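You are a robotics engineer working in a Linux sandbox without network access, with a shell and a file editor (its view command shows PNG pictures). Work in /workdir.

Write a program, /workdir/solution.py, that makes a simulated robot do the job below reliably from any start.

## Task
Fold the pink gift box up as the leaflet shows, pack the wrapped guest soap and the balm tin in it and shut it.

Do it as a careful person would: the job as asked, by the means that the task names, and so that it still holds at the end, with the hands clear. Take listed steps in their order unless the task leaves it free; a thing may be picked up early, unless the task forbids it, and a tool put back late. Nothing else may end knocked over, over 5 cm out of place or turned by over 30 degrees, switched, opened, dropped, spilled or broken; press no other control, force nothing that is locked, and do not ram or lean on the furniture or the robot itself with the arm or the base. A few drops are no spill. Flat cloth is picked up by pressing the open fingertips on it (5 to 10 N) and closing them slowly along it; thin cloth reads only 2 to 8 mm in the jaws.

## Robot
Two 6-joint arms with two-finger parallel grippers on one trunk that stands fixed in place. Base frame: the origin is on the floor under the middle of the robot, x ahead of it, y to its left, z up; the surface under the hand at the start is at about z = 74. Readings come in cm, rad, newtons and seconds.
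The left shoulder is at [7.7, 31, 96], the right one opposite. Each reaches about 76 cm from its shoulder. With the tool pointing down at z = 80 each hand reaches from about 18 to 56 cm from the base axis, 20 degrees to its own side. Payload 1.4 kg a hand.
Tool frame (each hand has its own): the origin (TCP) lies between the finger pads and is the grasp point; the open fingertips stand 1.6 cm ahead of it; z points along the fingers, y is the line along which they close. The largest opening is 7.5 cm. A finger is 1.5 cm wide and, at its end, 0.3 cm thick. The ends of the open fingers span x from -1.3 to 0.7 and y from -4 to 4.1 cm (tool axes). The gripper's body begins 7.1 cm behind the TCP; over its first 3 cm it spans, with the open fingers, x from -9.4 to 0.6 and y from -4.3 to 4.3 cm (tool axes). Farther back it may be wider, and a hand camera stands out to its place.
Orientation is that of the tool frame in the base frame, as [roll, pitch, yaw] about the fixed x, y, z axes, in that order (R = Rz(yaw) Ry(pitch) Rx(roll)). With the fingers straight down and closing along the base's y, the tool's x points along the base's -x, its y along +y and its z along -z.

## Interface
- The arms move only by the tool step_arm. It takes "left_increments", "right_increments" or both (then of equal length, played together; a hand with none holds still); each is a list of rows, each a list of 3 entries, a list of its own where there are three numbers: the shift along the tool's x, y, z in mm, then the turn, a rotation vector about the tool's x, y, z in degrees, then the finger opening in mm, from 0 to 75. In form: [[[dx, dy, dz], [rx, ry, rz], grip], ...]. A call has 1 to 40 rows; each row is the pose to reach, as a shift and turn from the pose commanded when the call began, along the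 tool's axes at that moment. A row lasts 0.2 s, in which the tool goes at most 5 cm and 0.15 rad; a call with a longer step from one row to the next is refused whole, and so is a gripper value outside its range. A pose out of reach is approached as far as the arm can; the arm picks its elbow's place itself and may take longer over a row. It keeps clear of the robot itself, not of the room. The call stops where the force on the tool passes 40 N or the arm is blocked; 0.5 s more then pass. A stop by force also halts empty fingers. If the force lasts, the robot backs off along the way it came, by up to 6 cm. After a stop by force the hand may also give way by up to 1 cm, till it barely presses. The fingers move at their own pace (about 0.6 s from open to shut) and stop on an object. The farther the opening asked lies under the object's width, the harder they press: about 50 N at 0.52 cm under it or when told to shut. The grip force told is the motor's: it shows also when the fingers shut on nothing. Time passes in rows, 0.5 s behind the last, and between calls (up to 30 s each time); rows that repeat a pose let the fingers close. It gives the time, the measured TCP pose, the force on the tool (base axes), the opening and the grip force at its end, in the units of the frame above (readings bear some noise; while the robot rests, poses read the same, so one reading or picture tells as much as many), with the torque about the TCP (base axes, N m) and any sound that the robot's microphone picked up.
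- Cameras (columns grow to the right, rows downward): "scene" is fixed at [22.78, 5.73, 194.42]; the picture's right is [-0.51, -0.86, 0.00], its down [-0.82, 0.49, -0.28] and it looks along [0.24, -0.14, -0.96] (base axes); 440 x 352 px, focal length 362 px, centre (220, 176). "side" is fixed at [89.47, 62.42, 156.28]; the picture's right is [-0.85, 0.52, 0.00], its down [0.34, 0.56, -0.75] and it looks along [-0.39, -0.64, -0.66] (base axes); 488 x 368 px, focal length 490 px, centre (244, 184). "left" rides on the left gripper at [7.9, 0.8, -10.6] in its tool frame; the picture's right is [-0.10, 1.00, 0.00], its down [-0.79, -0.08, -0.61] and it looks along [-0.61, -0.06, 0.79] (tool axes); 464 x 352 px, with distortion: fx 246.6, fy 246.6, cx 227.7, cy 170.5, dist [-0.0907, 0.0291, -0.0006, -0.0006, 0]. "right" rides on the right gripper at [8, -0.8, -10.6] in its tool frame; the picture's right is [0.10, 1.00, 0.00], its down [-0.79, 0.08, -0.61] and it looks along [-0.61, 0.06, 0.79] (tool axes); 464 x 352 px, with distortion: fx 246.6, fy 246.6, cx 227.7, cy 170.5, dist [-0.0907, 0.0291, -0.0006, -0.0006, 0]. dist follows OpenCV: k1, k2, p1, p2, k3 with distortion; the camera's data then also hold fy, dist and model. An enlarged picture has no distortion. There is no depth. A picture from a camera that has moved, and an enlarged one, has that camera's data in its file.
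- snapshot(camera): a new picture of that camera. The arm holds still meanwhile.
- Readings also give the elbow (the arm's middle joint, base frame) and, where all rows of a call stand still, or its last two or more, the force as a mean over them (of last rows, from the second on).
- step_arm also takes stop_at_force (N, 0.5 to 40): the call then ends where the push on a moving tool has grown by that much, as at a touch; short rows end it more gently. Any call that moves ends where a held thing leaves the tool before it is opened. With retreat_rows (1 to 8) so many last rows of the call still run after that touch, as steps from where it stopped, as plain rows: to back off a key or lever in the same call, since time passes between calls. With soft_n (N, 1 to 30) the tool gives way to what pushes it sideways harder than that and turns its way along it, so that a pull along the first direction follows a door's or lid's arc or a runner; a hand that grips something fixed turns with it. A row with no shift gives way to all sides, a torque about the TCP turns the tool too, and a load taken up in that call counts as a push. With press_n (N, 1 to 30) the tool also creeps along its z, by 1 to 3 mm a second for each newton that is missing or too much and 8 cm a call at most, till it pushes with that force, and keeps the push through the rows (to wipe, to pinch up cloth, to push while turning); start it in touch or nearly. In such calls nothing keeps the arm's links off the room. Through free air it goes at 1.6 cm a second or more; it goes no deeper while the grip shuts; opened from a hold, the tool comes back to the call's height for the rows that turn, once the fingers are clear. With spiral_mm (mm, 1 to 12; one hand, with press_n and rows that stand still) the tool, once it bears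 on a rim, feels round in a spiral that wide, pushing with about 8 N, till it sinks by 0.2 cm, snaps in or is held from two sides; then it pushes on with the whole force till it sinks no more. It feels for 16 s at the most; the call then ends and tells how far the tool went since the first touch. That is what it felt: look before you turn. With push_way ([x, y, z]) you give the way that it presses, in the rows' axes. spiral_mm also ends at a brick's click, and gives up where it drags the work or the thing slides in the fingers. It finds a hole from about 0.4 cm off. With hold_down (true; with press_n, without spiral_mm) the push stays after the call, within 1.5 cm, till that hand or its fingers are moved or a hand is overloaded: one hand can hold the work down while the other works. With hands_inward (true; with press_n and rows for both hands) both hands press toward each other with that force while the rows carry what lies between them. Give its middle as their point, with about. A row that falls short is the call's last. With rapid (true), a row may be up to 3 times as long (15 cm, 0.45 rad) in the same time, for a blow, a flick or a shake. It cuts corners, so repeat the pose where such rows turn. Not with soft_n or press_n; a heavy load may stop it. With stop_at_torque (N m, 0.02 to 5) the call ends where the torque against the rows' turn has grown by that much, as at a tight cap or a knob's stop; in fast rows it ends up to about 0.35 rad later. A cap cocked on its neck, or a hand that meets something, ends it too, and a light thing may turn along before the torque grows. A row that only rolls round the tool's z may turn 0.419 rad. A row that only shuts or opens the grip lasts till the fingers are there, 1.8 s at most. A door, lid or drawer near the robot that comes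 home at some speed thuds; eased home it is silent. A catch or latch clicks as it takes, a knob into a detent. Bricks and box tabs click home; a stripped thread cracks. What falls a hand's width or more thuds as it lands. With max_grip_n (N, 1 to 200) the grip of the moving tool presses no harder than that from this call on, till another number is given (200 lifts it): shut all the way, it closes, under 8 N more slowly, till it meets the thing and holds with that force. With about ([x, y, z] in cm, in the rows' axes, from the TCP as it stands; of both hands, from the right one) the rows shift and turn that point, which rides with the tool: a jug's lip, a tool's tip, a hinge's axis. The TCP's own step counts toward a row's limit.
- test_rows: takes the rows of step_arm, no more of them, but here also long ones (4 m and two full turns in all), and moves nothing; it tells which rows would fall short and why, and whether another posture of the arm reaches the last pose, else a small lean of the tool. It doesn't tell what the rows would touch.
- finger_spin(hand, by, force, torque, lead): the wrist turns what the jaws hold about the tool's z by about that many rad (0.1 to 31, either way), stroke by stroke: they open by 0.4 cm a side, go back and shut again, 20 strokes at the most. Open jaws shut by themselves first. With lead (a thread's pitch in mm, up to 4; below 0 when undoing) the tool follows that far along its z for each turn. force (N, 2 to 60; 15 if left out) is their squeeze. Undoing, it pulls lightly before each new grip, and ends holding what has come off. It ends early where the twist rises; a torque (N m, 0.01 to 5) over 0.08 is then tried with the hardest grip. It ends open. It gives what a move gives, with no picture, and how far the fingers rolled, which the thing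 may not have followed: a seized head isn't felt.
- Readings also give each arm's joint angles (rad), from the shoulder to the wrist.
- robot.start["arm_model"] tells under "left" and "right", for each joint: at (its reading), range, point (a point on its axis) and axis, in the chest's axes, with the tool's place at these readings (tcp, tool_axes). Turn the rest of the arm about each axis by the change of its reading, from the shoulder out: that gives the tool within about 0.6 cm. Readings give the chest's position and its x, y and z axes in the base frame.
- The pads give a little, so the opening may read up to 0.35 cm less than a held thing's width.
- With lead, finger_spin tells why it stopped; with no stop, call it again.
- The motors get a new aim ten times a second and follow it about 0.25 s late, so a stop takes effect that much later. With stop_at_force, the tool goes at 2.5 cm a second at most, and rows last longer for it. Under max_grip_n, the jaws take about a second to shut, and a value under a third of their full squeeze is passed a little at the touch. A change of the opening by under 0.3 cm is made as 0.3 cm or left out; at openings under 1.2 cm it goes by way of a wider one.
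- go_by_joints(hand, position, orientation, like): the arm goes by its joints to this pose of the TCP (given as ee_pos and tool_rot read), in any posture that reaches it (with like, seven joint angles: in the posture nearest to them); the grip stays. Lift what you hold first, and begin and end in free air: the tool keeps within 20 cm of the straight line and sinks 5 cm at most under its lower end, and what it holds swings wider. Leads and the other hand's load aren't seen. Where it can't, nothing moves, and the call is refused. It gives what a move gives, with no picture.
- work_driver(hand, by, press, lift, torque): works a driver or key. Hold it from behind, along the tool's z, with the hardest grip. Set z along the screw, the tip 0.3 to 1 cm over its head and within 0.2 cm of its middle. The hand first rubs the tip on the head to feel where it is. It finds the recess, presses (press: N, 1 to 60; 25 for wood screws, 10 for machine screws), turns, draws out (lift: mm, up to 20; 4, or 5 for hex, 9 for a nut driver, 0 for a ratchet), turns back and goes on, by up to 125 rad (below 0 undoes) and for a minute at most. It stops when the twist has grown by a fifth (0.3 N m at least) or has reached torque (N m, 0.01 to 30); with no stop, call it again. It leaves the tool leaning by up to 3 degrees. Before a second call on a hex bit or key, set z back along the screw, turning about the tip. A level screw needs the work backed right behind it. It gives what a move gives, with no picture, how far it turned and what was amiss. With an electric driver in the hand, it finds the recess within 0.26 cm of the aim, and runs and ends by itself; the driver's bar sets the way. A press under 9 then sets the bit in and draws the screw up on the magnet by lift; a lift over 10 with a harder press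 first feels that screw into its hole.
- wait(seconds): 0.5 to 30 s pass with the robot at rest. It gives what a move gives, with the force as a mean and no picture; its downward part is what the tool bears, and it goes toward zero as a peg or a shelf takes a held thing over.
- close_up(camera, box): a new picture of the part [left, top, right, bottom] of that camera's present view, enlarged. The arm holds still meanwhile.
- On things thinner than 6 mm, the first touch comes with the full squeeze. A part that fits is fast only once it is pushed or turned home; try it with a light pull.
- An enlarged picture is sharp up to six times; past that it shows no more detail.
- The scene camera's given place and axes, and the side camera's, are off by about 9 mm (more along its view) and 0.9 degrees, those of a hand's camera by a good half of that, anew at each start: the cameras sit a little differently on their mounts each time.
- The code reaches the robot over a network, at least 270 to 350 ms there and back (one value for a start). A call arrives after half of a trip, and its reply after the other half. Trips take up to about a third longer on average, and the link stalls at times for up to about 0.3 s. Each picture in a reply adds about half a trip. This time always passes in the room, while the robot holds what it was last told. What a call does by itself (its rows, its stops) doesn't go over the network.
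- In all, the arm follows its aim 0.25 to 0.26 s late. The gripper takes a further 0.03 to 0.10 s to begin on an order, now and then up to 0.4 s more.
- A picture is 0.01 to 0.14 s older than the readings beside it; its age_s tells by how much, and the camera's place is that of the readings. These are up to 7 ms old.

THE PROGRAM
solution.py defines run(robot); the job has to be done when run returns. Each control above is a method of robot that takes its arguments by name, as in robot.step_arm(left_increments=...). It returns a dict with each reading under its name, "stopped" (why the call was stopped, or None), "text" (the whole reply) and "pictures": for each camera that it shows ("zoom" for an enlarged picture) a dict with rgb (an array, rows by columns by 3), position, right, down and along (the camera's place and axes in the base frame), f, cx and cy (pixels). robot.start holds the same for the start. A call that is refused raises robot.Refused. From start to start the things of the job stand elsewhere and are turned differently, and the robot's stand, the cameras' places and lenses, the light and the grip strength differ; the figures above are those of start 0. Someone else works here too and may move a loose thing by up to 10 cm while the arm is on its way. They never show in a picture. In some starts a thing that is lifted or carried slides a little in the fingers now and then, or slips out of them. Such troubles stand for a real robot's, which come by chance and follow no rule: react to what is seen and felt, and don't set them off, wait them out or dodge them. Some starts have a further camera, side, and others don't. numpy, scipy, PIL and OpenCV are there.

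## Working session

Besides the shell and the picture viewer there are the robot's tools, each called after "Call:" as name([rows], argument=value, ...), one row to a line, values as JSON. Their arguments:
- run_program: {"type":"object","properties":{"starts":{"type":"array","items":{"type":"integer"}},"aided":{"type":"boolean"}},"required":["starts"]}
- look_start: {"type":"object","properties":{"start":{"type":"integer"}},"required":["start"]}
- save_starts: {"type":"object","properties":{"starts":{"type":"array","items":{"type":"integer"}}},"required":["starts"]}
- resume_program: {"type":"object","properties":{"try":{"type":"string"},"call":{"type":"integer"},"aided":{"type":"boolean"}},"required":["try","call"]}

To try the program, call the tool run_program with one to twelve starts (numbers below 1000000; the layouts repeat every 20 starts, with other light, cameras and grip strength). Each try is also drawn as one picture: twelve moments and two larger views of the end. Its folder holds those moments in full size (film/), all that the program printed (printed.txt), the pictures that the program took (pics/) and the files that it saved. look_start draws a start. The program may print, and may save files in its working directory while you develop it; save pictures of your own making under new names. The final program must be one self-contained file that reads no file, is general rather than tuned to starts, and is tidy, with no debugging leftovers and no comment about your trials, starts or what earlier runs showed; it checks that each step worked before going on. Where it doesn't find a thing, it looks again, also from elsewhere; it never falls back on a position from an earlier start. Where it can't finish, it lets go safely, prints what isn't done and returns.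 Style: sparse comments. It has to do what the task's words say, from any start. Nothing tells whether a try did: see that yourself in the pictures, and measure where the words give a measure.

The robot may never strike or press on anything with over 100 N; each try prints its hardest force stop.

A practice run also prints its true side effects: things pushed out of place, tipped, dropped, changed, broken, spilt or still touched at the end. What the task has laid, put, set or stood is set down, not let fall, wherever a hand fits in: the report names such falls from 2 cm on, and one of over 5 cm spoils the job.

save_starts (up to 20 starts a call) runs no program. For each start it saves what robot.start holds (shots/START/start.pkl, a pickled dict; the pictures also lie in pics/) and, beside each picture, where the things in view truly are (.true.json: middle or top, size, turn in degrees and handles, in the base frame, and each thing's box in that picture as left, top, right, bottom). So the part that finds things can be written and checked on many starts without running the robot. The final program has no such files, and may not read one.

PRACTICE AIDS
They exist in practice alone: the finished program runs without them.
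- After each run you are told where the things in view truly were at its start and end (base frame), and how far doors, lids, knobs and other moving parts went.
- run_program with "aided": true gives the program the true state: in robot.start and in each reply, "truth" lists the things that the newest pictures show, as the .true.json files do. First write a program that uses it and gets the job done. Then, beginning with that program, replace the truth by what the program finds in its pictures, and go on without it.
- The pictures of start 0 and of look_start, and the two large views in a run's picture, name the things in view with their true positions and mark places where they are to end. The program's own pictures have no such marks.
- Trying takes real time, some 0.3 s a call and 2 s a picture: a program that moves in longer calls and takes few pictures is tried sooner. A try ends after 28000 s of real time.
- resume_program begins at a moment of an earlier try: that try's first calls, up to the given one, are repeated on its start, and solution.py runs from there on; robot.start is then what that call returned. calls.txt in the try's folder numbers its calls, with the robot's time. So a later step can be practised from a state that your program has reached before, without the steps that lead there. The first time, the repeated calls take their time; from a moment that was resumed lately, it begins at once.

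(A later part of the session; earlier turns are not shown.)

```bash
cd /workdir && cat src/60_moves.py
```

```text
# ---------------------------------------------------------------- the moves that fold a crease

MOMENT = {'front': 29, 'back': 29, 'lid': 26, 'tuck': 25, 'ear': 11, 'wing': 17, 'outer': 20, 'top': 18, 'inner': 18}
UPRIGHT = 89.3


def moment(name):
    """The moment in N cm that keeps a crease folding."""
    return MOMENT[name.split()[-1].rstrip('LR')]


def rest_after(angle):
    """Where a crease comes to rest that has been folded this far."""
    return np.interp(angle, (15, 26, 45, 110, 126, 142, 153, 180), (0, 6, 18, 53, 63, 79, 92, 120))


def on_panel(state, name, u, v):
    """Axes on a panel's outer face, with z pointing through the card."""
    return panel_frames(state)[NAMES.index(name)] @ shift(u, v, -CARD / 2)


def poke(state, name, uv, force=0.0, off=0.0, down=0.0):
    """A way that puts the shut fingertips on a panel's outer face, or so far off it; down bends the push downward."""
    T = on_panel(state, name, *uv)
    point, push = apply(T, (0, 0, -0.3 - off)), T[:3, 2] - down * UP
    return Way(any_turn(point), [state], 0, [(force * push / (push @ T[:3, 2]), point)])


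def reloading(now, angle):
    """The share of the full moment that it takes to bring a crease from its rest to this angle."""
    return min(1, 0.1 + (angle - now) / (15 + 0.75 * abs(now)))


def push_ways(state, name, top, course):
    """Pushes a standing flap so far and lets it come back.

    The course's rows give for an angle the spot to push on, the sway of the panel that bears the flap and the push's rise."""
    parent, pivot, axis, _ = PANELS[name]
    now, rest, course = state[name], rest_after(top), np.transpose(course)

    def way(angle, load=0.0, off=0.0):
        u, v, sway, rise = (np.interp(angle, course[0], values) for values in course[1:])
        lever = abs(axis[0] * (v - pivot[1]) - axis[1] * (u - pivot[0]))
        folds = {**state, name: angle, parent: state[parent] + load * sway}
        way = poke(folds, name, (u, side_of(name) * v), load * moment(name) / lever, off, -rise)
        if parent == 'back':
            way.states += [{**folds, 'lid': state['lid'] + 2 * (wall - folds[parent])} for wall in (state[parent], 93)]
        return way

    angles = [a for a in (0, 25, 50, 75, 100, 120, 140, 158) if now + 5 < a < top - 10] + [top]
    ways = [way(now, off=1.2), way(now)] + [way(a, reloading(now, a)) for a in angles]
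    return ways + [way(rest + t * (top - rest), t) for t in (0.6, 0.25, 0)] + [way(rest, off=1.5)]


def ear_ways(state, name):
    if 'front' in name:
        return push_ways(state, name, 163, [(0, -8.2, 12.6, 0, 0.2), (100, -8.2, 12.3, 0, 0)])
    sway = min(10, 91 - state['back'])
    return push_ways(state, name, 175, [(60, 8.6, 12.5, sway, 0.35), (90, 8.4, 12.3, sway - 2, 0), (140, 7.7, 12.3, -5, 0)])


def wing_ways(state, name):
    return push_ways(state, name, 174, [(50, 17.8, 11.8, 4, 0), (174, 17.5, 11.9, -6, 0)])


def twist_ways(state, name):
    """Pinches a wing from above and turns it part of the way; a push on it would bend the lid instead."""
    def way(angle, grip=0.0, off=0.0):
        folds = {**state, name: angle}
        T = on_panel(folds, name, 18.7 + off, 11.5 * side_of(name)) @ shift(z=CARD / 2)
        poses = [T @ pose(ry(-90) @ rz(90) @ ry(lean) @ rz(spin)) for lean in range(-60, 61, 10) for spin in (0, 180)]
        return Way(poses, [folds if grip else {**folds, name: -90}], grip, turn=0)

    now = state[name]
    ways = [way(now, 3.2, 4.5), way(now, 3.2)] + [way(a) for a in (20, 45, 65, 85, 104, 78, 52) if a > now + 5]
    return ways + [way(52, 2.4), way(52, 2.4, 4.5)]


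def wall_ways(state, name, v):
    """Pushes a raised wall over, presses it nearly flat on the floor and lets it come back."""
    now, back = state[name], name == 'back'

    def way(angle, torque=0.0, off=0.0):
        lever = np.interp(angle, (100, 130), (6.3, 7.2) if back else (4.8, 5.9))
        return poke({**state, name: angle}, name, ((5.65 + lever) * (1 if back else -1), v), torque / lever, off,
                    np.interp(angle, (125, 141), (0, 0.8)))

    over = [way(now, off=1.2), way(now)]
    over += [way(a, 0.9 * reloading(now, a) * moment(name)) for a in (60, 75, 90, 105, 118, 130) if a > now + 5]
    flat = [way(150, 100), way(156, 140), way(158, 165), way(150, 70)] if back else [way(148, 80), way(150, 100), way(146, 55)]
    return over + [way(141, 55)], flat + [way(138, 20), way(120, 9), way(100, 2), way(88), way(88, off=1.5)]


EDGES = {'front': ('front', (-12.45, 0), 180, 6.8, {}),
         'back': ('tuck', (29.4, 0), 0, 23.75, {'lid': 11, 'tuck': 4}),
         'outerL': ('innerL', (0, 23), 90, 14.2, {'topL': 7, 'innerL': 6}),
         'outerR': ('innerR', (0, -23), -90, 14.2, {'topR': 7, 'innerR': 6})}


def raise_ways(state, name, v, slant, top=100.0):
    """Gets a finger under the edge of a flap that lies on the table, lifts the flap and lets it come back."""
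    panel, uv, outward, lever, give = EDGES[name]
    uv, weight, state = np.add(uv, (0, v)), moment(name) / lever, {**state, **dict.fromkeys(give, 0.0)}
    level = (on_panel({**state, name: 0}, panel, *uv) @ pose(rz(outward)))[:3, :3]

    def way(angle, out, tilts, inward=0.0, up=0.0, leans=(0,), rise=0.0):
        load, grip = max(0, up / weight), np.interp(angle, (20, 45), (7.2, 3.2))
        folds = {**state, name: angle, **{key: load * a for key, a in give.items()}}
        E = on_panel(folds, panel, *uv) @ pose(rz(outward))
        point = apply(E, (out, 0, 0.05)) + rise * UP
        turns = [(flip, lean, tilt) for flip in (-1, 1) for lean in leans for tilt in np.atleast_1d(tilts)]
        poses = [pose(level @ rx(lean) @ ry(tilt) @ rz(90 * flip) @ DOWN, point) @ shift(y=flip * grip / 2)
                 for flip, lean, tilt in turns]
        return Way(poses, [{**folds, name: angle + 4 if angle > 10 else -5}], grip,
                   [(E[:3, :3] @ (-inward, 0, up), point)], 20, [0.001 * (abs(lean) - tilt) for _, lean, tilt in turns])

    free, some, steep = range(-40, 41, 10), (-10, 0, 10), (55,) if name == 'front' else (46, 54)
    grab = 3.0 + 0.85 * weight
    seat = [way(0, 1.5, slant), way(0, 1.5, slant, 0, -2.5), way(0, 1, slant, 2, -2.5), way(0, -0.3, slant, grab, -2.5)]
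    if state[name] > 10:
        ways = [way(0, 2.5, steep, leans=some, rise=2)] + [way(0, out, steep, push, -1.5, some) for out, push in ((2, 0), (-0.4, 2.5))]
    else:
        ways = [way(0, 1.5, slant, rise=2), *seat, way(0, -0.4, 22, grab, -2), way(0, -0.4, 40, grab, -2), way(0, -0.2, 40, 0, -1),
                way(0, 1.5, 36, rise=0.4), way(0, 1.5, 20, rise=0.4), *seat]
        ways += [way(0, -0.4, tilts, grab, -2, some) for tilts in (22, 38, steep)]
    ways += [way(4, -1.2, steep, grab + 0.4 * weight, weight / 2, some)]
    rest = rest_after(top)
    for a in np.arange(20, top + 1, 20):
        ways.append(way(a, -1.8, steep if a < 30 else (38, 46, 54), 0.7 * weight * max(0, 1.3 - a / 60), weight, free))
    ways += [way((top + rest) / 2, -1.8, (38, 46, 54), 0, weight / 2, free),
             way(rest - 3, -1.8, (30, 38, 46, 54), leans=free), way(rest - 3, 1.5, (30, 38, 46, 54), leans=free)]
    ways[-1].states = ways[-2].states = [{**state, name: rest}]
    return ways


def bearing(state, spot):
    """The way to press on a spot: on top of a wall it leans inward, lest the box tip."""
    return box_axes(state)[:3, :3] @ (0, -0.0028 * spot[1] * spot[2], -1)


def hold_way(states, spots, force):
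    """Presses the box down at one of the spots; on top of a wall the hand leans away from the lid."""
    B, (_, v, height) = box_axes(states[0]), spots[0]
    poses = np.concatenate([any_turn(apply(B, spot)) for spot in spots])
    if height > 1:
        poses = poses[abs(np.sign(v) * poses[:, :3, 2] @ B[:3, 1] + 0.62) < 0.16]
        states = states + [{**state, 'wingL': 80, 'wingR': 80} for state in states if state['lid'] < 40]
    return Way(poses, states, 0, [(force * bearing(states[0], spots[0]), None)])


def floor_spots(us, vs):
    return cuboid(us, vs, (CARD,))


def drag_ways(states, uv, press=4.0):
    """Slides the flat blank through these places with a fingertip pressed on it."""
    points = [apply(box_axes(state), (*uv, CARD)) for state in states]
    upright = TURNS[:, 2, 2] < -cos(40)

    def way(i, rise=0.0, force=0 * UP):
        poses = any_turn(points[i] + rise * UP)[upright]
        digging = np.maximum(0, poses[:, :2, 2] @ force[:2])
        return Way(poses, [states[i]], 0, [(force, None)], 12, digging + 0.2 * poses[:, 2, 2])

    ways = [way(0, 2), way(0), way(0, 0, -press * UP)]
    ways += [way(i, 0, press * (0.55 * d / (norm(d) + 0.1) - UP)) for i, d in enumerate(np.diff(points, axis=0), 1)]
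    return ways + [way(-1), way(-1, 3)]


def wall_grips(state, v, depth=2.0):
    """Hand poses that pinch the front wall from above."""
    T = on_panel(state, 'front', -12.45 + depth, v) @ shift(z=CARD / 2)
    return np.array([T @ pose(ry(90) @ rz(90) @ ry(lean) @ rz(spin)) for lean in range(-45, 46, 15) for spin in (0, 180)])


def off_wall(state):
    """The shift that draws the fingers up off the front wall."""
    return shift(*-3.6 * on_panel(state, 'front', 0, 0)[:3, 0])


def pinch_way(states, vs, force):
    """Holds the box down by its front wall and keeps that upright."""
    poses = np.concatenate([wall_grips({**states[0], 'front': UPRIGHT}, v, 2.5) for v in vs])
    return Way(poses, [{**state, 'front': UPRIGHT} for state in states], 2.5, [(-force * UP, None)])


def upright_ways(state, k):
    """Stands the back wall up by a push on the wing."""
    now = state['back']
    angles = [(now, 1.5), *((a, 0) for a in np.linspace(now, 99, 4)), (93, 0), (87, 0), (87, 1.5)]
    return [poke({**state, 'back': a}, 'wing' + SIDES[k], (18.0, 10.0 * k), 0, off) for a, off in angles]


def roll_ways(state, k):
    """Rolls a raised side over its ears: one finger turns the inner wall down, the other backs the outer wall."""
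    outer, top, inner = (name + SIDES[k] for name in ('outer', 'top', 'inner'))
    B = box_axes(state) @ pose(rz(90 * k))
    level, crease = B[:3, :3], apply(B, (8.82, 0, 0))

    def way(wall, fold, load=0.0, off=0.0):
        tilt = min(62, np.interp(fold, (10, 45, 70, 95, 115, 135, 150), (62, 55, 40, 25, 12, 4, 0)) + 90 - wall)
        folds = {**state, outer: wall, top: min(90, 0.8 * fold), inner: fold - min(90, 0.8 * fold)}
        T = on_panel(folds, inner, -0.8, k * np.interp(fold, (0, 90), (19.6, 20.6)))
        point, force, inward = apply(T, (0, 0, -off)), load * T[:3, 2], on_panel(folds, outer, 0, 0)[:3, 2]
        grip = min(7.0, ((point - crease) @ inward + 0.2 + off) / cos(tilt + wall - 90))
        grip = grip if fold > 30 else np.interp(wall, (45, 90), (1, 6.5))
        backing = max(0, 26 + np.cross(point - crease, force) @ level[:, 1]) / 6.5 * (fold > 60 and load > 0)
        poses = [pose(level @ ry(tilt) @ rx(lean) @ rz(90 * flip) @ DOWN, point) @ shift(y=-flip * grip / 2)
                 for flip in (-1, 1) for lean in k * np.arange(-40, 1, 8)]
        return Way(poses, [folds if fold < 30 else {**state, outer: 0, top: 0, inner: 0}], grip,
                   [(force, point), (backing * inward, crease + 6.5 * np.cross(level[:, 1], inward))], 25)

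    now, begun = state[outer], state[top] + state[inner]
    ways = [way(now, begun, 0, 1.8), way(now, begun), way((now + 90) / 2, begun + 1, 1), way(90, begun + 7, 2.5)]
    ways += [way(90, fold, 4.2) for fold in (45, 70, 95, 115, 135, 150, 162) if fold > begun + 15]
    return ways + [astride(state, k)]


def astride(state, k, grip=1.6, rise=0.0):
    """Puts the fingers to either side of a rolled wall."""
    B = box_axes(state) @ pose(rz(90 * k), (-0.8, 8.5 * k, 2.3 + rise))
    poses = [B @ pose(rx(lean) @ rz(90 * flip) @ DOWN) for flip in (-1, 1) for lean in k * np.arange(-40, 1, 8)]
    return Way(poses, [{**state, **{name + SIDES[k]: 90 for name in ('outer', 'top', 'inner')}}], grip, turn=8)


def strip_way(state, k):
    """Presses on the top of a rolled wall, with the fingertips across it and bearing on its inner edge."""
    B, spot = box_axes(state), (-0.5, 8.3 * k, 7.25)
    poses = any_turn(apply(B, spot))
    outward = k * poses[:, :3, 0] @ B[:3, 1]
    slope = poses[:, 2, 0] * np.sign(outward)
    return Way(poses, [state], 0, [(30 * bearing(state, spot), None)], extra=1 - abs(outward) + slope ** 2 + 8 * np.maximum(0, -slope))


def rim_spots(k):
    return cuboid((-2, 0, 2), (8.5 * k,), (7.1,))


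def brush(state, v, facing, force=0.0, slope=0.0, off=0.0, yields=20):
    """Sets the side of the shut fingers against the tuck's edge; it faces, and pushes, so many degrees downward."""
    B = box_axes(state)[:3, :3]
    ends, roots = cuboid((0.6, -0.6), (-0.3, 0.3), (0,)), cuboid((0.6, -3.8), (-1.6, 1.6), (-5,))
    normal, push = (B @ ry(a)[:, 0] for a in (facing, slope))
    point = on_panel(state, 'tuck', 29.4, v)[:3, 3] - off * normal
    marks, ridges = ((TURNS @ rows.T).transpose(0, 2, 1) for rows in (0.6 * ends + 0.4 * roots, roots - ends))
    first = np.arange(len(TURNS)), np.argmax(marks @ normal, 1)
    ridge = ridges[first] @ B
    miss = abs(np.degrees(np.arctan2(ridge[:, 0], ridge[:, 2])) - facing)
    good = (miss < 8) & (abs(ridge[:, 1]) < 0.7 * ridge[:, 2])
    poses = [pose(R, point - mark) for R, mark in zip(TURNS[good], marks[first][good])]
    return Way(poses, [{**state, 'tuck': state['tuck'] + yields}], 0, [(force * push, point)], 15, 0.01 * miss[good])


def lean_ways(state, v):
    """Bends the lid back while the back wall is held down, so that it will lean away from the side walls."""
    def way(lid, force=0.0, off=0.0):
        return brush({**state, 'back': 150, 'lid': lid, 'tuck': state['tuck'] - 2 * force}, v, -40, force, -60 - lid, off, -10)

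    now = state['lid']
    return [way(now, off=2), way(now), way(-10, 1.4), way(-20, 1.6), way(-28, 1.6), way(-14, 0.5), way(-6), way(-6, off=2)]


def tuck_ways(state, v):
    """Brings the tuck down on the front wall, bends it over that wall and folds it on while the lid comes back up."""
    def way(lid, tuck, *push, **off):
        return brush({**state, 'lid': lid, 'tuck': tuck, 'wingL': 90, 'wingR': 90}, v, *push, **off)

    lid, tuck = state['lid'], state['tuck']
    ways = [way(lid, tuck, 35, off=1.5), way(lid, tuck, 35)]
    ways += [way(a, tuck + 3, 35, 2.5, 125 - a) for a in (60, 75, 86) if a > lid + 5]
    ways += [way(88, 18, 35, 6.2, 48), way(87, 36, 30, 6, 25), way(84, 56, 20, 5.3, 5), way(78, 76, 12, 4.6, 2),
             way(66, 89, 10, 4.4, 6), way(54, 94, 10, 4.4, 10), way(45, 102, 12, 4.4, 14)]
    return ways + [way(45, 85, 15, 2.2, 15), way(47, 60, 20), way(47, 50, 20, off=1.5)]


def tuck_in_ways(state, v, tilt=28):
    """One finger folds the creased tuck under the lid; the other presses the lid down till the box is shut."""
    level = box_axes(state)[:3, :3] @ rz(180)
    across = level @ ry(tilt) @ (-1, 0, 0)

    def way(lid, tuck, push=0.0, press=0.0, grip=None, off=0.0, holding=True):
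        folds = {**state, 'lid': lid, 'tuck': tuck, 'wingL': 90, 'wingR': 90}
        T, top = on_panel(folds, 'tuck', 27.3, v), on_panel(folds, 'lid', 20.3, v)
        low = apply(T, (0, 0, -0.15 - off)) if holding else apply(top, (0, 0, -0.1 - off)) - grip * across
        grip = grip or (top[:3, 3] - low) @ top[:3, 2] / (across @ top[:3, 2])
        poses = [pose(level @ ry(tilt) @ rx(lean) @ rz(90 * flip) @ DOWN, low + grip / 2 * across)
                 for flip in (-1, 1) for lean in range(-40, 41, 8)]
        return Way(poses, [folds], grip, [(push * T[:3, 2], low), (press * top[:3, 2], low + grip * across)], 12)

    lid, tuck = state['lid'], state['tuck']
    ways = [way(lid, tuck, grip=6, off=1.5), way(lid, tuck, grip=6), way(52, 72, 2.4, 0, 6), way(52, 88, 4.2, 0, 6),
            way(52, 102, 5.8, 0, 6), way(52, 114, 6.2, 0, 5.5), way(54, 115, 6.2, 1.5), way(60, 114, 6, 3), way(66, 111, 5, 4)]
    return ways + [way(lid, 95, 0, press, 7, off, False)
                   for lid, press, off in ((68, 4, 0), (80, 7, 0), (91, 10, 0), (93, 13, 0), (89, 1, 0), (88, 0, 2))]


def lid_ways(state):
    """Presses the lid home."""
    angles = [(state['lid'], 0, 1.5), (state['lid'], 0, 0)]
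    angles += [(a, force, 0) for a, force in ((76, 4), (84, 6)) if a > state['lid']]
    angles += [(92, 9, 0), (93, 12, 0), (90, 2, 0), (88, 0, 0), (88, 0, 2)]
    return [poke({**state, 'lid': a, 'tuck': 95}, 'lid', (21.8, 0), force, off, 0.5) for a, force, off in angles]


def lower_ways(state, v):
    """Brings the lid down by its tuck, wings inside, so that it stays half shut."""
    def way(lid, force=0.0, off=0.0):
        return poke({**state, 'lid': lid, 'tuck': state['tuck'] + 2 * force, 'wingL': 85, 'wingR': 85},
                    'tuck', (28.1, v), force, off)

    now = state['lid']
    ways = [way(now, off=1.5), way(now)] + [way(a, 1.8) for a in (15, 30, 45, 60, 75, 87) if a > now + 7]
    return ways + [way(70, 0.6), way(52), way(50, off=1.5)]


# ---------------------------------------------------------------- the gifts
# A gift's pose lies at the middle of its underside, with x along its length.

def gift_evidence(view):
    """A map that is 1 where a view shows neither table, wood, card nor cloth, and one that tells lilac from green."""
    colour, clear = shades(cv2.GaussianBlur(view.rgb, (0, 0), 0.8)), view.hidden == 0
    plain = clear & (abs(colour[..., 1] + 0.02) < 0.1) & (abs(colour[..., 2] + 0.08) < 0.15) & (colour[..., 0] > 4.4)
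    light, red, blue = np.moveaxis(colour - np.median(colour[plain if plain.any() else clear], 0), -1, 0)
    odd = np.clip(np.max([light - 0.12, blue - 0.06, -0.06 - red], 0) / 0.06, 0, 1)
    for blob in blobs(clear & (red - blue > 0.2) & (light > -1.2), 1500):
        odd = np.maximum(odd, filled_hull(blob))
    return (2 * odd * np.clip((0.22 + blue - red) / 0.14, 0, 1) * np.clip((light + 1.3) / 0.3, 0, 1) - 1) * clear, red + blue


class Gift:
    def __init__(self, name, size, berth, turns):
        self.name, self.size, self.berth, self.turns = name, np.array(size), np.array(berth), turns
        self.pose, self.round = None, size[0] == size[1]
        rim = [(cos(a), sin(a), 0) for a in range(0, 360, 15)] if self.round else [(1, 1, 0), (-1, 1, 0), (-1, -1, 0), (1, -1, 0)]
        self.outline = self.size * rim / 2

    def find(self, views, centre, reach, cell):
        """The pose near the centre at which the gift's top fits the views best, and how well, from 0 to 1."""
        axis, half = np.arange(-reach - 6, reach + 6, cell), int(7 / cell)
        top = np.r_[centre[:2], centre[2] + self.size[2]]
        points = top + cuboid(axis, axis, (0,)).reshape(len(axis), -1, 3)
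        maps, best = [], (-np.inf, None)
        for view in views:
            evidence, tint = gift_evidence(view)
            wrong = np.clip(((tint if self.round else -tint) - 0.15) / 0.15, 0, 1) * (evidence > 0)
            maps.append(sample(np.float32(evidence - wrong), view.project(points)) * view.shows(points))
        for yaw in range(0, 1 if self.round else 180, 4):
            outline, score = self.outline @ rz(yaw).T, 0
            for view, image in zip(views, maps):
                lean = (view.T[:3, 3] - top) * min(1.2, self.size[2] / (view.T[2, 3] - top[2]))
                face, whole = (cv2.fillConvexPoly(np.zeros((2 * half + 1,) * 2, np.float32),
                                                  cv2.convexHull(np.int32(16 * (shape[:, 1::-1] / cell + half))), 1, shift=4)
                               for shape in (0.96 * outline, np.r_[outline, outline + lean]))
                ring = cv2.dilate(whole, disc(int(0.8 / cell))) - whole
                score += cv2.filter2D(image, -1, face / face.sum() - ring / ring.sum(), borderType=cv2.BORDER_CONSTANT)
            _, top_score, _, (j, i) = cv2.minMaxLoc(score, np.uint8(norm(points - top, axis=-1) < reach))
            best = max(best, (top_score / 2 / len(views), pose(rz(yaw), points[i, j] - self.size[2] * UP)), key=lambda option: option[0])
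        return best

    def picks(self):
        """Hand poses that grip it where it lies, for each of the grips."""
        return np.array([self.pose @ pose(rz(turn)) for turn in self.turns])[None] @ GRIPS[:, None]

    def places(self, state):
        """Hand poses that hold it in its berth in the box, for each of the grips."""
        turns = range(0, 360, 90) if len(self.turns) == 2 else self.turns
        return np.array([box_axes(state) @ pose(rz(turn), (*self.berth, CARD)) for turn in turns])[None] @ GRIPS[:, None]


TILTS = cuboid(range(-36, 37, 6), (-10, -5, 0, 5, 10), (0,))
GRIPS = np.array([pose(rx(roll) @ ry(lean) @ DOWN, (0, 0, 0.4 + 0.6 * sin(abs(lean)) + 2.5 * sin(abs(roll))))
                  for lean, roll, _ in TILTS])
GRIP_COST = 0.3 * (TILTS[:, 0] / 36) ** 2 + 0.6 * (TILTS[:, 1] / 10) ** 2


def in_box(state, T):
    return (abs(apply(inv(box_axes(state)), T[:3, 3])[:2]) < (5.5, 8.5)).all()


def ferry(pick, place, state):
    """Hand poses that take a gift low over the table, over the box's wall and above its berth."""
    B = box_axes(state)
    start, end = (apply(inv(B), T[:3, 3]) for T in (pick, place))
    stops = [start, end]
    if start[0] > -6 and not in_box(state, pick):
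        stops.insert(1, np.array([-1.5, 21 * np.sign(start[1]), 0]))
    points = np.concatenate([np.linspace(a, b, 7)[1:] for a, b in zip(stops, stops[1:])])
    points = np.r_[[start], points]
    beside = norm(np.maximum(abs(points[:, :2]) - (5.8, 9), 0), axis=1)
    points[:, 2] = end[2] + (1.0 if in_box(state, pick) else np.interp(beside, (6, 11), (8.6, 3.6)))
    turn = np.degrees(rvec(place[:3, :3] @ pick[:3, :3].T)[2])
    return np.array([pose(rz(turn * min(1, i / 6)) @ pick[:3, :3], p) for i, p in enumerate(apply(B, points))])
```

```bash
cd /workdir && cat src/80_steps.py
```

```text
# ---------------------------------------------------------------- the job

STATIONS = {'back': (39, -15, -100), 'front': (41, -13, -62), 'sides': (38, -21, 0), 'gifts': (36, -6, 0), 'lid': (40, -14, 0)}
SIDE_PARTS = ('outer', 'top', 'inner', 'front ear', 'back ear')


def far_grips(k):
    return -k * np.array([2, 4, 6])


class Job(Bench):
    def __init__(self, rig, blank, table):
        super().__init__(rig, blank, table)
        self.done, self.tries = set(), Counter()
        self.gifts = {gift.name: gift for gift in (Gift('tin', (5, 5, 1.8), (-0.3, -3.9), range(0, 360, 20)),
                                                   Gift('soap', (7, 4.5, 2), (-0.3, 2.9), (0, 180)))}

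    def loose(self):
        locked = [side for side in 'LR' if 'top' + side in self.done]
        fast = ['front', 'back'] * bool(locked) + [part + side for part in SIDE_PARTS for side in locked]
        return [name for name in NAMES[1:] if name not in fast]

    def next_step(self):
        """The first step that the box still needs, as a method and what it works on."""
        s = self.state
        if s['back'] < 25 and self.tries['pull_free', 'blank'] < 2 and self.caught():
            return self.pull_free, 'blank'
        if max(s[name] for name in NAMES if 'ear' in name) < 40:
            for wall in 'back', 'front':
                if s[wall] > 72:
                    self.done.add(wall)
                if s[wall] < 25:
                    return self.raise_wall, wall
                if s[wall] < 55 or wall not in self.done:
                    return self.crease_wall, wall
        for side in 'LR':
            for ear in 'front ear' + side, 'back ear' + side:
                if s[ear] < 68 and s['outer' + side] < 25:
                    return self.fold_ear, ear
        for side in 'LR':
            if s['outer' + side] < 25:
                return self.raise_side, 'outer' + side
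            if s['top' + side] + s['inner' + side] < 150:
                return self.roll_side, 'inner' + side
            if 'top' + side not in self.done:
                return (self.lock_side, 'top' + side) if 'inner' + side in self.done else (self.pinch_side, 'inner' + side)
        for name in self.gifts:
            if name not in self.done:
                return self.pack, name
        if s['lid'] < 30:
            for wing in 'wingL', 'wingR':
                if s[wing] < 78:
                    return self.fold_wing, wing
            return self.lower_lid, 'lid'
        if s['tuck'] < 38:
            return self.crease_tuck, 'tuck'
        if s['lid'] < 68:
            return self.tuck_in, 'tuck'
        if s['lid'] < 88 or 'lid' not in self.done:
            return self.press_lid, 'lid'

    def run(self):
        while self.next_step():
            step, name = self.next_step()
            self.failures = self.tries[step.__name__, name]
            self.tries[step.__name__, name] += 1
            if self.failures >= (10 if name in self.gifts else 7):
                raise Trouble('%s (%s) did not work' % (step.__name__.replace('_', ' '), name))
            try:
                step(name)
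            except Trouble as trouble:
                print('Trying again, as', trouble)
                self.back_off()
            self.observe()

    def remaining(self):
        parts = {'folding': {'topL', 'topR'} <= self.done, **{'packing the ' + name: name in self.done for name in self.gifts}, 'shutting the lid': False}
        return ', '.join(part for part, done in parts.items() if not done)

    def withdraw(self):
        """Takes both hands clear of the box."""
        for _ in range(2):
            try:
                return self.rest(*self.rig.arms)
            except Trouble:
                self.back_off()

    def ready(self, task, station):
        """Moves the box where a task has room; returns the task."""
        self.bring(lambda state: [task(state)], STATIONS[station])
        return task(self.state)

    def caught(self):
        """Where a cloth lies on the blank, how deep, and points of that cloth; or None."""
        rim = rim_points(self.state)
        depth = -self.table.outside(1, rim)
        for cloth in self.table.cloths:
            if depth.max() > 0.75 and (norm(cloth - rim[depth.argmax()], axis=1) < 6).any():
                return rim[depth.argmax()], depth.max(), cloth

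    def pull_free(self, _):
        """Draws the blank out from under a cloth, while the other hand holds that down at its far side."""
        point, depth, cloth = self.caught()
        away = (point - cloth.mean(0)) * (1, 1, 0)
        worker = self.hand(away[1])
        holder = self.rig.other(worker)
        distance = norm(cloth - point, axis=1)
        far = cloth[distance > 0.7 * distance.max()]
        poses = np.concatenate([any_turn(spot + 3.5 * UP) for spot in far[::1 + len(far) // 7]])
        (above,), _ = choose(holder, [Way(poses, [self.state], extra=poses[:, 2, 2])])
        states = [self.at(place_of(self.state) + t * (depth + 5) * away / norm(away)) for t in (0, 0.3, 0.6, 1)]
        steps, _ = max((choose(worker, drag_ways(states, (u, 0), 8), swept(holder, [above])) for u in (0, 4, 9)),
                       key=lambda option: min(option[1].min(), 0.8))
        self.go_first(holder, above)
        self.go(worker, steps[0])
        self.confirm()
        self.holds, self.leave = {holder: above}, [above]
        self.must({holder: [Step(shift(z=-3.3) @ above.pose)]}, pace=0.7)
        self.state = states[-1]
        self.must({worker: steps}, pace=0.8)
        self.let_go()

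    def wall_tasks(self, state, name):
        """The tasks that raise the back or the front wall and crease it."""
        state = {**state, 'back': min(state['back'], 80)}
        k = 1 if state['yaw'] < 0 else -1
        worker, v, near, clear = {
            'back': (self.right, 0, floor_spots((0, -2, -3.5), (0,)), floor_spots((-3.2, -3.9), (-4, -1, 2))),
            'front': (self.hand(k), 2.5 * k, floor_spots((-2, 0, 2), (-2 * k, -3.5 * k)), floor_spots((1, 2.5), (-2 * k, -4 * k)))}[name]
        over, flat = wall_ways({**state, name: state[name] if state[name] > 25 else 45}, name, 1.2 * v)
        return [Task(worker, raise_ways(state, name, v), near), Task(worker, over + flat, clear, len(over), 13)][int(state[name] > 25):]

    def raise_wall(self, name):
        self.bring(lambda state: self.wall_tasks(state, name), STATIONS[name])
        self.work(self.wall_tasks(self.state, name)[0], **{name: 45})

    def raise_side(self, name):
        k = side_of(name)
        spots = floor_spots((-2, 0), (-2 * k, -5 * k))
        self.work(self.ready(lambda s: Task(self.hand(k), raise_ways(s, name), spots), 'sides'), **{name: 45})

    def crease_wall(self, name):
        """Presses a raised wall nearly flat, so that it stays upright."""
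        task = self.ready(lambda state: self.wall_tasks(state, name)[-1], name)
        steps = self.begin(task)
        self.expect(**{name: 141})
        self.follow(task.worker, steps[:task.held - 1], feel=True)
        self.let_go()
        self.rest(self.rig.other(task.worker))
        self.follow(task.worker, steps[task.held - 1:task.held])
        if name == 'back' and self.state['lid'] > -3:
            self.lean_lid(self.rig.other(task.worker))
        self.expect(**{name: 88})
        self.follow(task.worker, steps[task.held:])

    def lean_lid(self, arm):
        self.expect(back=150)
        steps, _ = choose(arm, lean_ways(self.state, 0), self.in_the_way(arm))
        self.go(arm, steps[0])
        self.expect(lid=-6)
        self.follow(arm, steps[1:])
        self.rest(arm)

    def fold_ear(self, name):
        k = side_of(name)

        def task(state):
            if 'front' in name:
                return Task(self.hand(k), ear_ways({**state, 'front': UPRIGHT}, name), far_grips(k), force=14)
            return Task(self.hand(k), ear_ways(state, name), floor_spots((-3, 0), (0, -2 * k)), force=22)

        self.work(self.ready(task, 'sides'), True, **{name: 85})

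    def roll_side(self, name):
        """Rolls a raised side over its ears and eases its tabs into the slots; the first side needs the walls stood up."""
        k, first = side_of(name), not self.done & {'topL', 'topR'}

        def task(state):
            before = upright_ways({**state, 'front': 90}, k) if first else []
            return Task(self.hand(k), before + roll_ways({**state, 'front': 90, 'back': 90}, k), far_grips(k), force=14)

        task = self.ready(task, 'sides')
        worker, steps = task.worker, self.begin(task)
        if first:
            count = len(upright_ways(self.state, k)) - 1
            self.follow(worker, steps[:count], 0.6)
            self.expect(front=90, back=90)
            self.go(worker, steps[count])
            steps = steps[count + 1:]
        self.expect(**{part + name[-1]: 90 for part in SIDE_PARTS})
        self.follow(worker, steps, 0.6)
        self.squeeze(worker, steps[-1].pose, name)

    def squeeze(self, arm, T, name):
        """Pinches a rolled wall shut, eases off and draws it down, so that its tabs go into the slots."""
        self.rig.heard, shut = '', 0
        for _ in range(7):
            self.rig.play({arm: [Step(T, 0)] * 6}, max_grip_n=200)
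            self.rig.play({arm: [Step(T, 0, -3 * UP)] * 5}, max_grip_n=10)
            if arm.squeeze > 20:
                self.rig.play({arm: [Step(T, 0)] * 2 + [Step(T, 1.3)] * 3}, max_grip_n=200)
                continue
            shut += arm.width < 1.05
            for force in (5, 8, 11) if shut else (5,):
                if 'click' not in self.rig.heard:
                    self.rig.play({arm: [Step(T, 0, -force * UP)] * 5}, max_grip_n=4)
            if shut > 2 or 'click' in self.rig.heard:
                break
        self.rig.play({arm: [Step(T, 0, -4 * UP), *[Step(T, 2.8, -4 * UP)] * 3]}, max_grip_n=200)
        self.done |= {name, 'tabs' + name[-1]} if 'click' in self.rig.heard else {name}
        self.must({arm: [Step(shift(z=7) @ T)]})
        self.let_go()

    def pinch_side(self, name):
        k = side_of(name)
        task = self.ready(lambda s: Task(self.hand(k), [astride(s, k, 2.8, 7), astride(s, k, 2.8)], far_grips(k), force=14), 'sides')
        steps = self.begin(task)
        self.follow(task.worker, steps, 1.0)
        self.squeeze(task.worker, steps[-1].pose, name)

    def lock_side(self, name):
        """Presses a rolled wall down till its tabs click home."""
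        k = side_of(name)
        worker = self.hand(k)
        (press,), _ = choose(worker, [strip_way(self.state, k)], self.in_the_way(worker))
        self.go(worker, Step(shift(z=1.5) @ press.pose, 0))
        self.confirm()
        self.rig.heard = ''
        self.must({worker: [Step(press.pose)]}, pace=0.7)
        for share in 0.2, 0.4, 0.55, 0.7, 0.85, 1.0:
            if not self.rig.move({worker: [Step(press.pose, 0, share * press.force)]}):
                break
            if norm((worker.now() - press.pose)[:3, 3]) > 1.8:
                raise Trouble('the finger slid off the wall')
        if 'click' in self.rig.heard or 'tabs' + name[-1] in self.done:
            self.done.add(name)
            self.expect(front=90, back=90, **{part + name[-1]: 90 for part in SIDE_PARTS})
        self.done.discard('inner' + name[-1])
        self.must({worker: [Step(press.pose), Step(shift(z=3) @ press.pose)]})

    def grip_costs(self, arm, poses, gift, rises):
        """For each grip and turn, the strain of the hand at these poses and so far above them."""
        grip, states, each = gift.size[1] + 1, [self.state, {**self.state, 'lid': self.state['lid'] + 3}], poses.reshape(-1, 4, 4)
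        room = [rooms(arm, shift(z=rise) @ each, grip, states) for rise in rises]
        room[0][2] = room[-1][2]
        cost = strain(np.min(room, 0))
        for other in self.gifts.values():
            if other is not gift and other.pose is not None:
                tips = spread(inv(other.pose) @ each, cuboid((0,), (-grip / 2, grip / 2), (0,)))
                cost += np.clip(1.6 - (abs(tips) - other.size / 2)[..., :2].max(-1).min(-1), 0, 1.6) ** 2
        return cost.reshape(poses.shape[:2])

    def spot(self, gift, views, centre, reach, cell=0.25):
        """Updates the poses of the gifts that the views show near the centre; tells whether this gift is among them."""
        for some in [views] + [[view] for view in views if len(views) > 1]:
            found = {one: one.find(some, np.r_[centre[:2], TABLE + 0.4], reach, cell) for one in self.gifts.values()}
            sure = [one for one, (score, T) in found.items()
                    if score > 0.58 and all(score >= rival or norm((P - T)[:3, 3]) > 3.5 for rival, P in found.values())]
            if gift in sure:
                for one in sure:
                    one.pose = found[one][1]
                return True
        return False

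    def search(self, gift):
        """Looks for a gift where it last was, then on the tray, on the way to the box and all round the box."""
        box = box_axes(self.state)[:3, 3]
        places = [gift.pose[:3, 3]] if gift.pose is not None else []
        places += self.table.trays + [(tray + box) / 2 for tray in self.table.trays] + [box + (0, v, 0) for v in (20, 0, -15)]
        for centre in places:
            inside = norm(centre - box) < 8
            self.watch(self.left, centre + cuboid((-9, 9), (-9, 9), (0,)), self.state['yaw'] - 30 if inside else 0, 65)
            if self.spot(gift, [self.rig.look_down(centre, 44), self.rig.look(self.left)], centre, 8 if inside else 18):
                return
            self.rest(self.right)
        raise Trouble('the %s was not found' % gift.name)

    def stowed(self, gift):
        """Whether a gift lies about in its berth, clear of where the wings and the tuck will come."""
        u, v, _ = apply(inv(box_axes(self.state)) @ gift.pose, gift.outline).T
        astray = abs(v.mean() - gift.berth[1]) > 0.4 + 0.7 * self.tries['pack', gift.name]
        return -4.8 < u.min() and u.max() < 6 and abs(v).max() < 7.2 and not astray

    def pack(self, name):
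        """Takes a gift from where it lies and sets it down in the box; then sees that all packed so far lies right."""
        gift = self.gifts[name]
        self.search(gift)
        self.transfer(gift, self.approach(gift))
        packed = [gift] + [other for other in self.gifts.values() if other.name in self.done]
        self.observe()
        for one in packed:
            self.done.discard(one.name)
            self.search(one)
            if self.stowed(one):
                self.done.add(one.name)

    def opening(self, gift):
        return gift.size[1] + 1.3 if in_box(self.state, gift.pose) else 7.2

    def approach(self, gift):
        """Brings the box into reach and a hand over a gift; returns that hand's arm."""
        costs = {arm: GRIP_COST + self.grip_costs(arm, gift.picks(), gift, (0, 5)).min(1) for arm in self.rig.arms}
        arm = min(costs, key=lambda arm: costs[arm].min() - 0.2 * arm.side)
        good = costs[arm] < costs[arm].min() + 0.6
        if not in_box(self.state, gift.pose):
            self.bring(lambda s: [Task(arm, [Way(gift.places(s)[good].reshape(-1, 4, 4), [s], gift.size[1] + 1)])], STATIONS['gifts'])
        self.rest(self.rig.other(arm))
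        for attempt in range(4):
            before = gift.pose[:3, 3]
            self.go(arm, Step(shift(z=6) @ self.trip(arm, gift)[0], self.opening(gift)))
            if not self.spot(gift, [self.rig.look(arm)], before, 6, 0.15) and attempt < 2:
                self.search(gift)
            elif norm(gift.pose[:3, 3] - before) < 1.5:
                return arm
        raise Trouble('the %s did not stay in sight' % gift.name)

    def transfer(self, gift, arm):
        def bear(poses, pace):
            self.must({arm: [Step(T) for T in poses]}, pace=pace, hold=2, max_grip_n=30)
            if abs(arm.width - gift.size[1]) > 0.6:
                raise Trouble('the %s was not held' % gift.name)

        self.has_moved(1.2)
        pick, path, place = self.trip(arm, gift)
        berth = inv(box_axes(self.state)) @ place
        above = Step(shift(z=3.5) @ pick, self.opening(gift))
        self.must({arm: [above]}, free=True)
        self.settle(arm, [], above)
        self.must({arm: [Step(pick)]}, pace=0.8, hold=2)
        try:
            self.must({arm: [Step(pick, 0)]}, hold=5, max_grip_n=30)
            bear([pick], 1.0)
            bear(path[:1], 0.9)
            if self.has_moved(1.2):
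                path = ferry(pick, box_axes(self.state) @ berth, self.state)
            bear(path[1:], 2.5)
            self.has_moved(1.8)
            place = box_axes(self.state) @ berth
            bear([shift(z=(path[-1] - place)[2, 3]) @ place, shift(z=-0.4) @ place], 0.9)
            gift.pose = box_axes(self.state) @ shift(*gift.berth, CARD)
            self.must({arm: [Step(shift(z=-0.2) @ place, gift.size[1] + 0.9)]}, hold=4)
        finally:
            self.rig.play({arm: [arm.step]}, max_grip_n=200)
        self.must({arm: [Step(shift(z=9) @ place)]}, pace=1.2)

    def trip(self, arm, gift):
        """The hand's pose to pick a gift, its poses on the way to the box and its pose to set the gift down."""
        picks, places = gift.picks(), gift.places(self.state)
        first, last = self.grip_costs(arm, picks, gift, (0, 5)), self.grip_costs(arm, places, gift, (0, 4, 9))
        roll = abs(arm.joints(picks)[0][:, :, None, 5] - arm.joints(places)[0][:, None, :, 5])
        cost, options = GRIP_COST[:, None, None] + first[:, :, None] + last[:, None] + 0.05 * roll ** 2, []
        for g, i, j in zip(*np.unravel_index(np.argsort(cost, axis=None)[:25], cost.shape)):
            path = ferry(picks[g, i], places[g, j], self.state)
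            room = rooms(arm, path, gift.size[1], [self.state], self.in_the_way(arm))
            options.append((cost[g, i, j] + strain(room.min(1)), (picks[g, i], path, places[g, j])))
        return min(options, key=lambda option: option[0])[1]

    def wing_tasks(self, state, name):
        """The tasks that turn a wing part of the way and push it home."""
        k, turned = side_of(name), state[name] > 38
        ways = [twist_ways(state, name), wing_ways(state if turned else {**state, name: 50}, name)][int(turned):]
        return [Task(self.hand(k), some, k * np.array([-7, -5, -2.5, 0])) for some in ways]

    def fold_wing(self, name):
        self.bring(lambda state: self.wing_tasks(state, name), STATIONS['lid'])
        task, *more = self.wing_tasks(self.state, name)
        if not more:
            return self.work(task, True, **{name: 90})
        down, *steps = self.begin(task)
        self.follow(task.worker, [down])
        self.must({task.worker: [Step(down.pose, 0)]}, hold=4)
        if not 0.1 < task.worker.width < 0.6:
            raise Trouble('the wing was not gripped')
        self.expect(**{name: 50})
        self.follow(task.worker, steps)
        self.let_go()

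    def closing(self, state):
        """The three tasks that shut the lid."""
        return [Task(self.right, ways, rim_spots(1), force=22) for ways in (
            lower_ways(state, 3), tuck_ways({**state, 'lid': 48}, 4), tuck_in_ways({**state, 'lid': 46, 'tuck': 53}, 3))]

    def lower_lid(self, _):
        self.bring(self.closing, STATIONS['lid'])
        self.work(self.closing(self.state)[0], True, lid=48, wingL=90, wingR=90)

    def crease_tuck(self, _):
        self.work(Task(self.right, tuck_ways(self.state, 4), rim_spots(1), force=22), True, lid=46, tuck=53)

    def tuck_in(self, _):
        """Guides the tuck in; the holding hand leaves before the lid can catch it."""
        steps = self.begin(Task(self.right, tuck_in_ways(self.state, 3), rim_spots(1), force=22))
        self.expect(lid=91, tuck=88)
        self.follow(self.right, steps[:-5])
        self.let_go()
        self.follow(self.right, steps[-5:])

    def press_lid(self, name):
        steps, _ = choose(self.right, lid_ways(self.state), self.in_the_way(self.right))
        self.go(self.right, steps[0])
        self.confirm()
        self.expect(lid=91, tuck=88)
        self.follow(self.right, steps[1:])
        self.done.add(name)
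```

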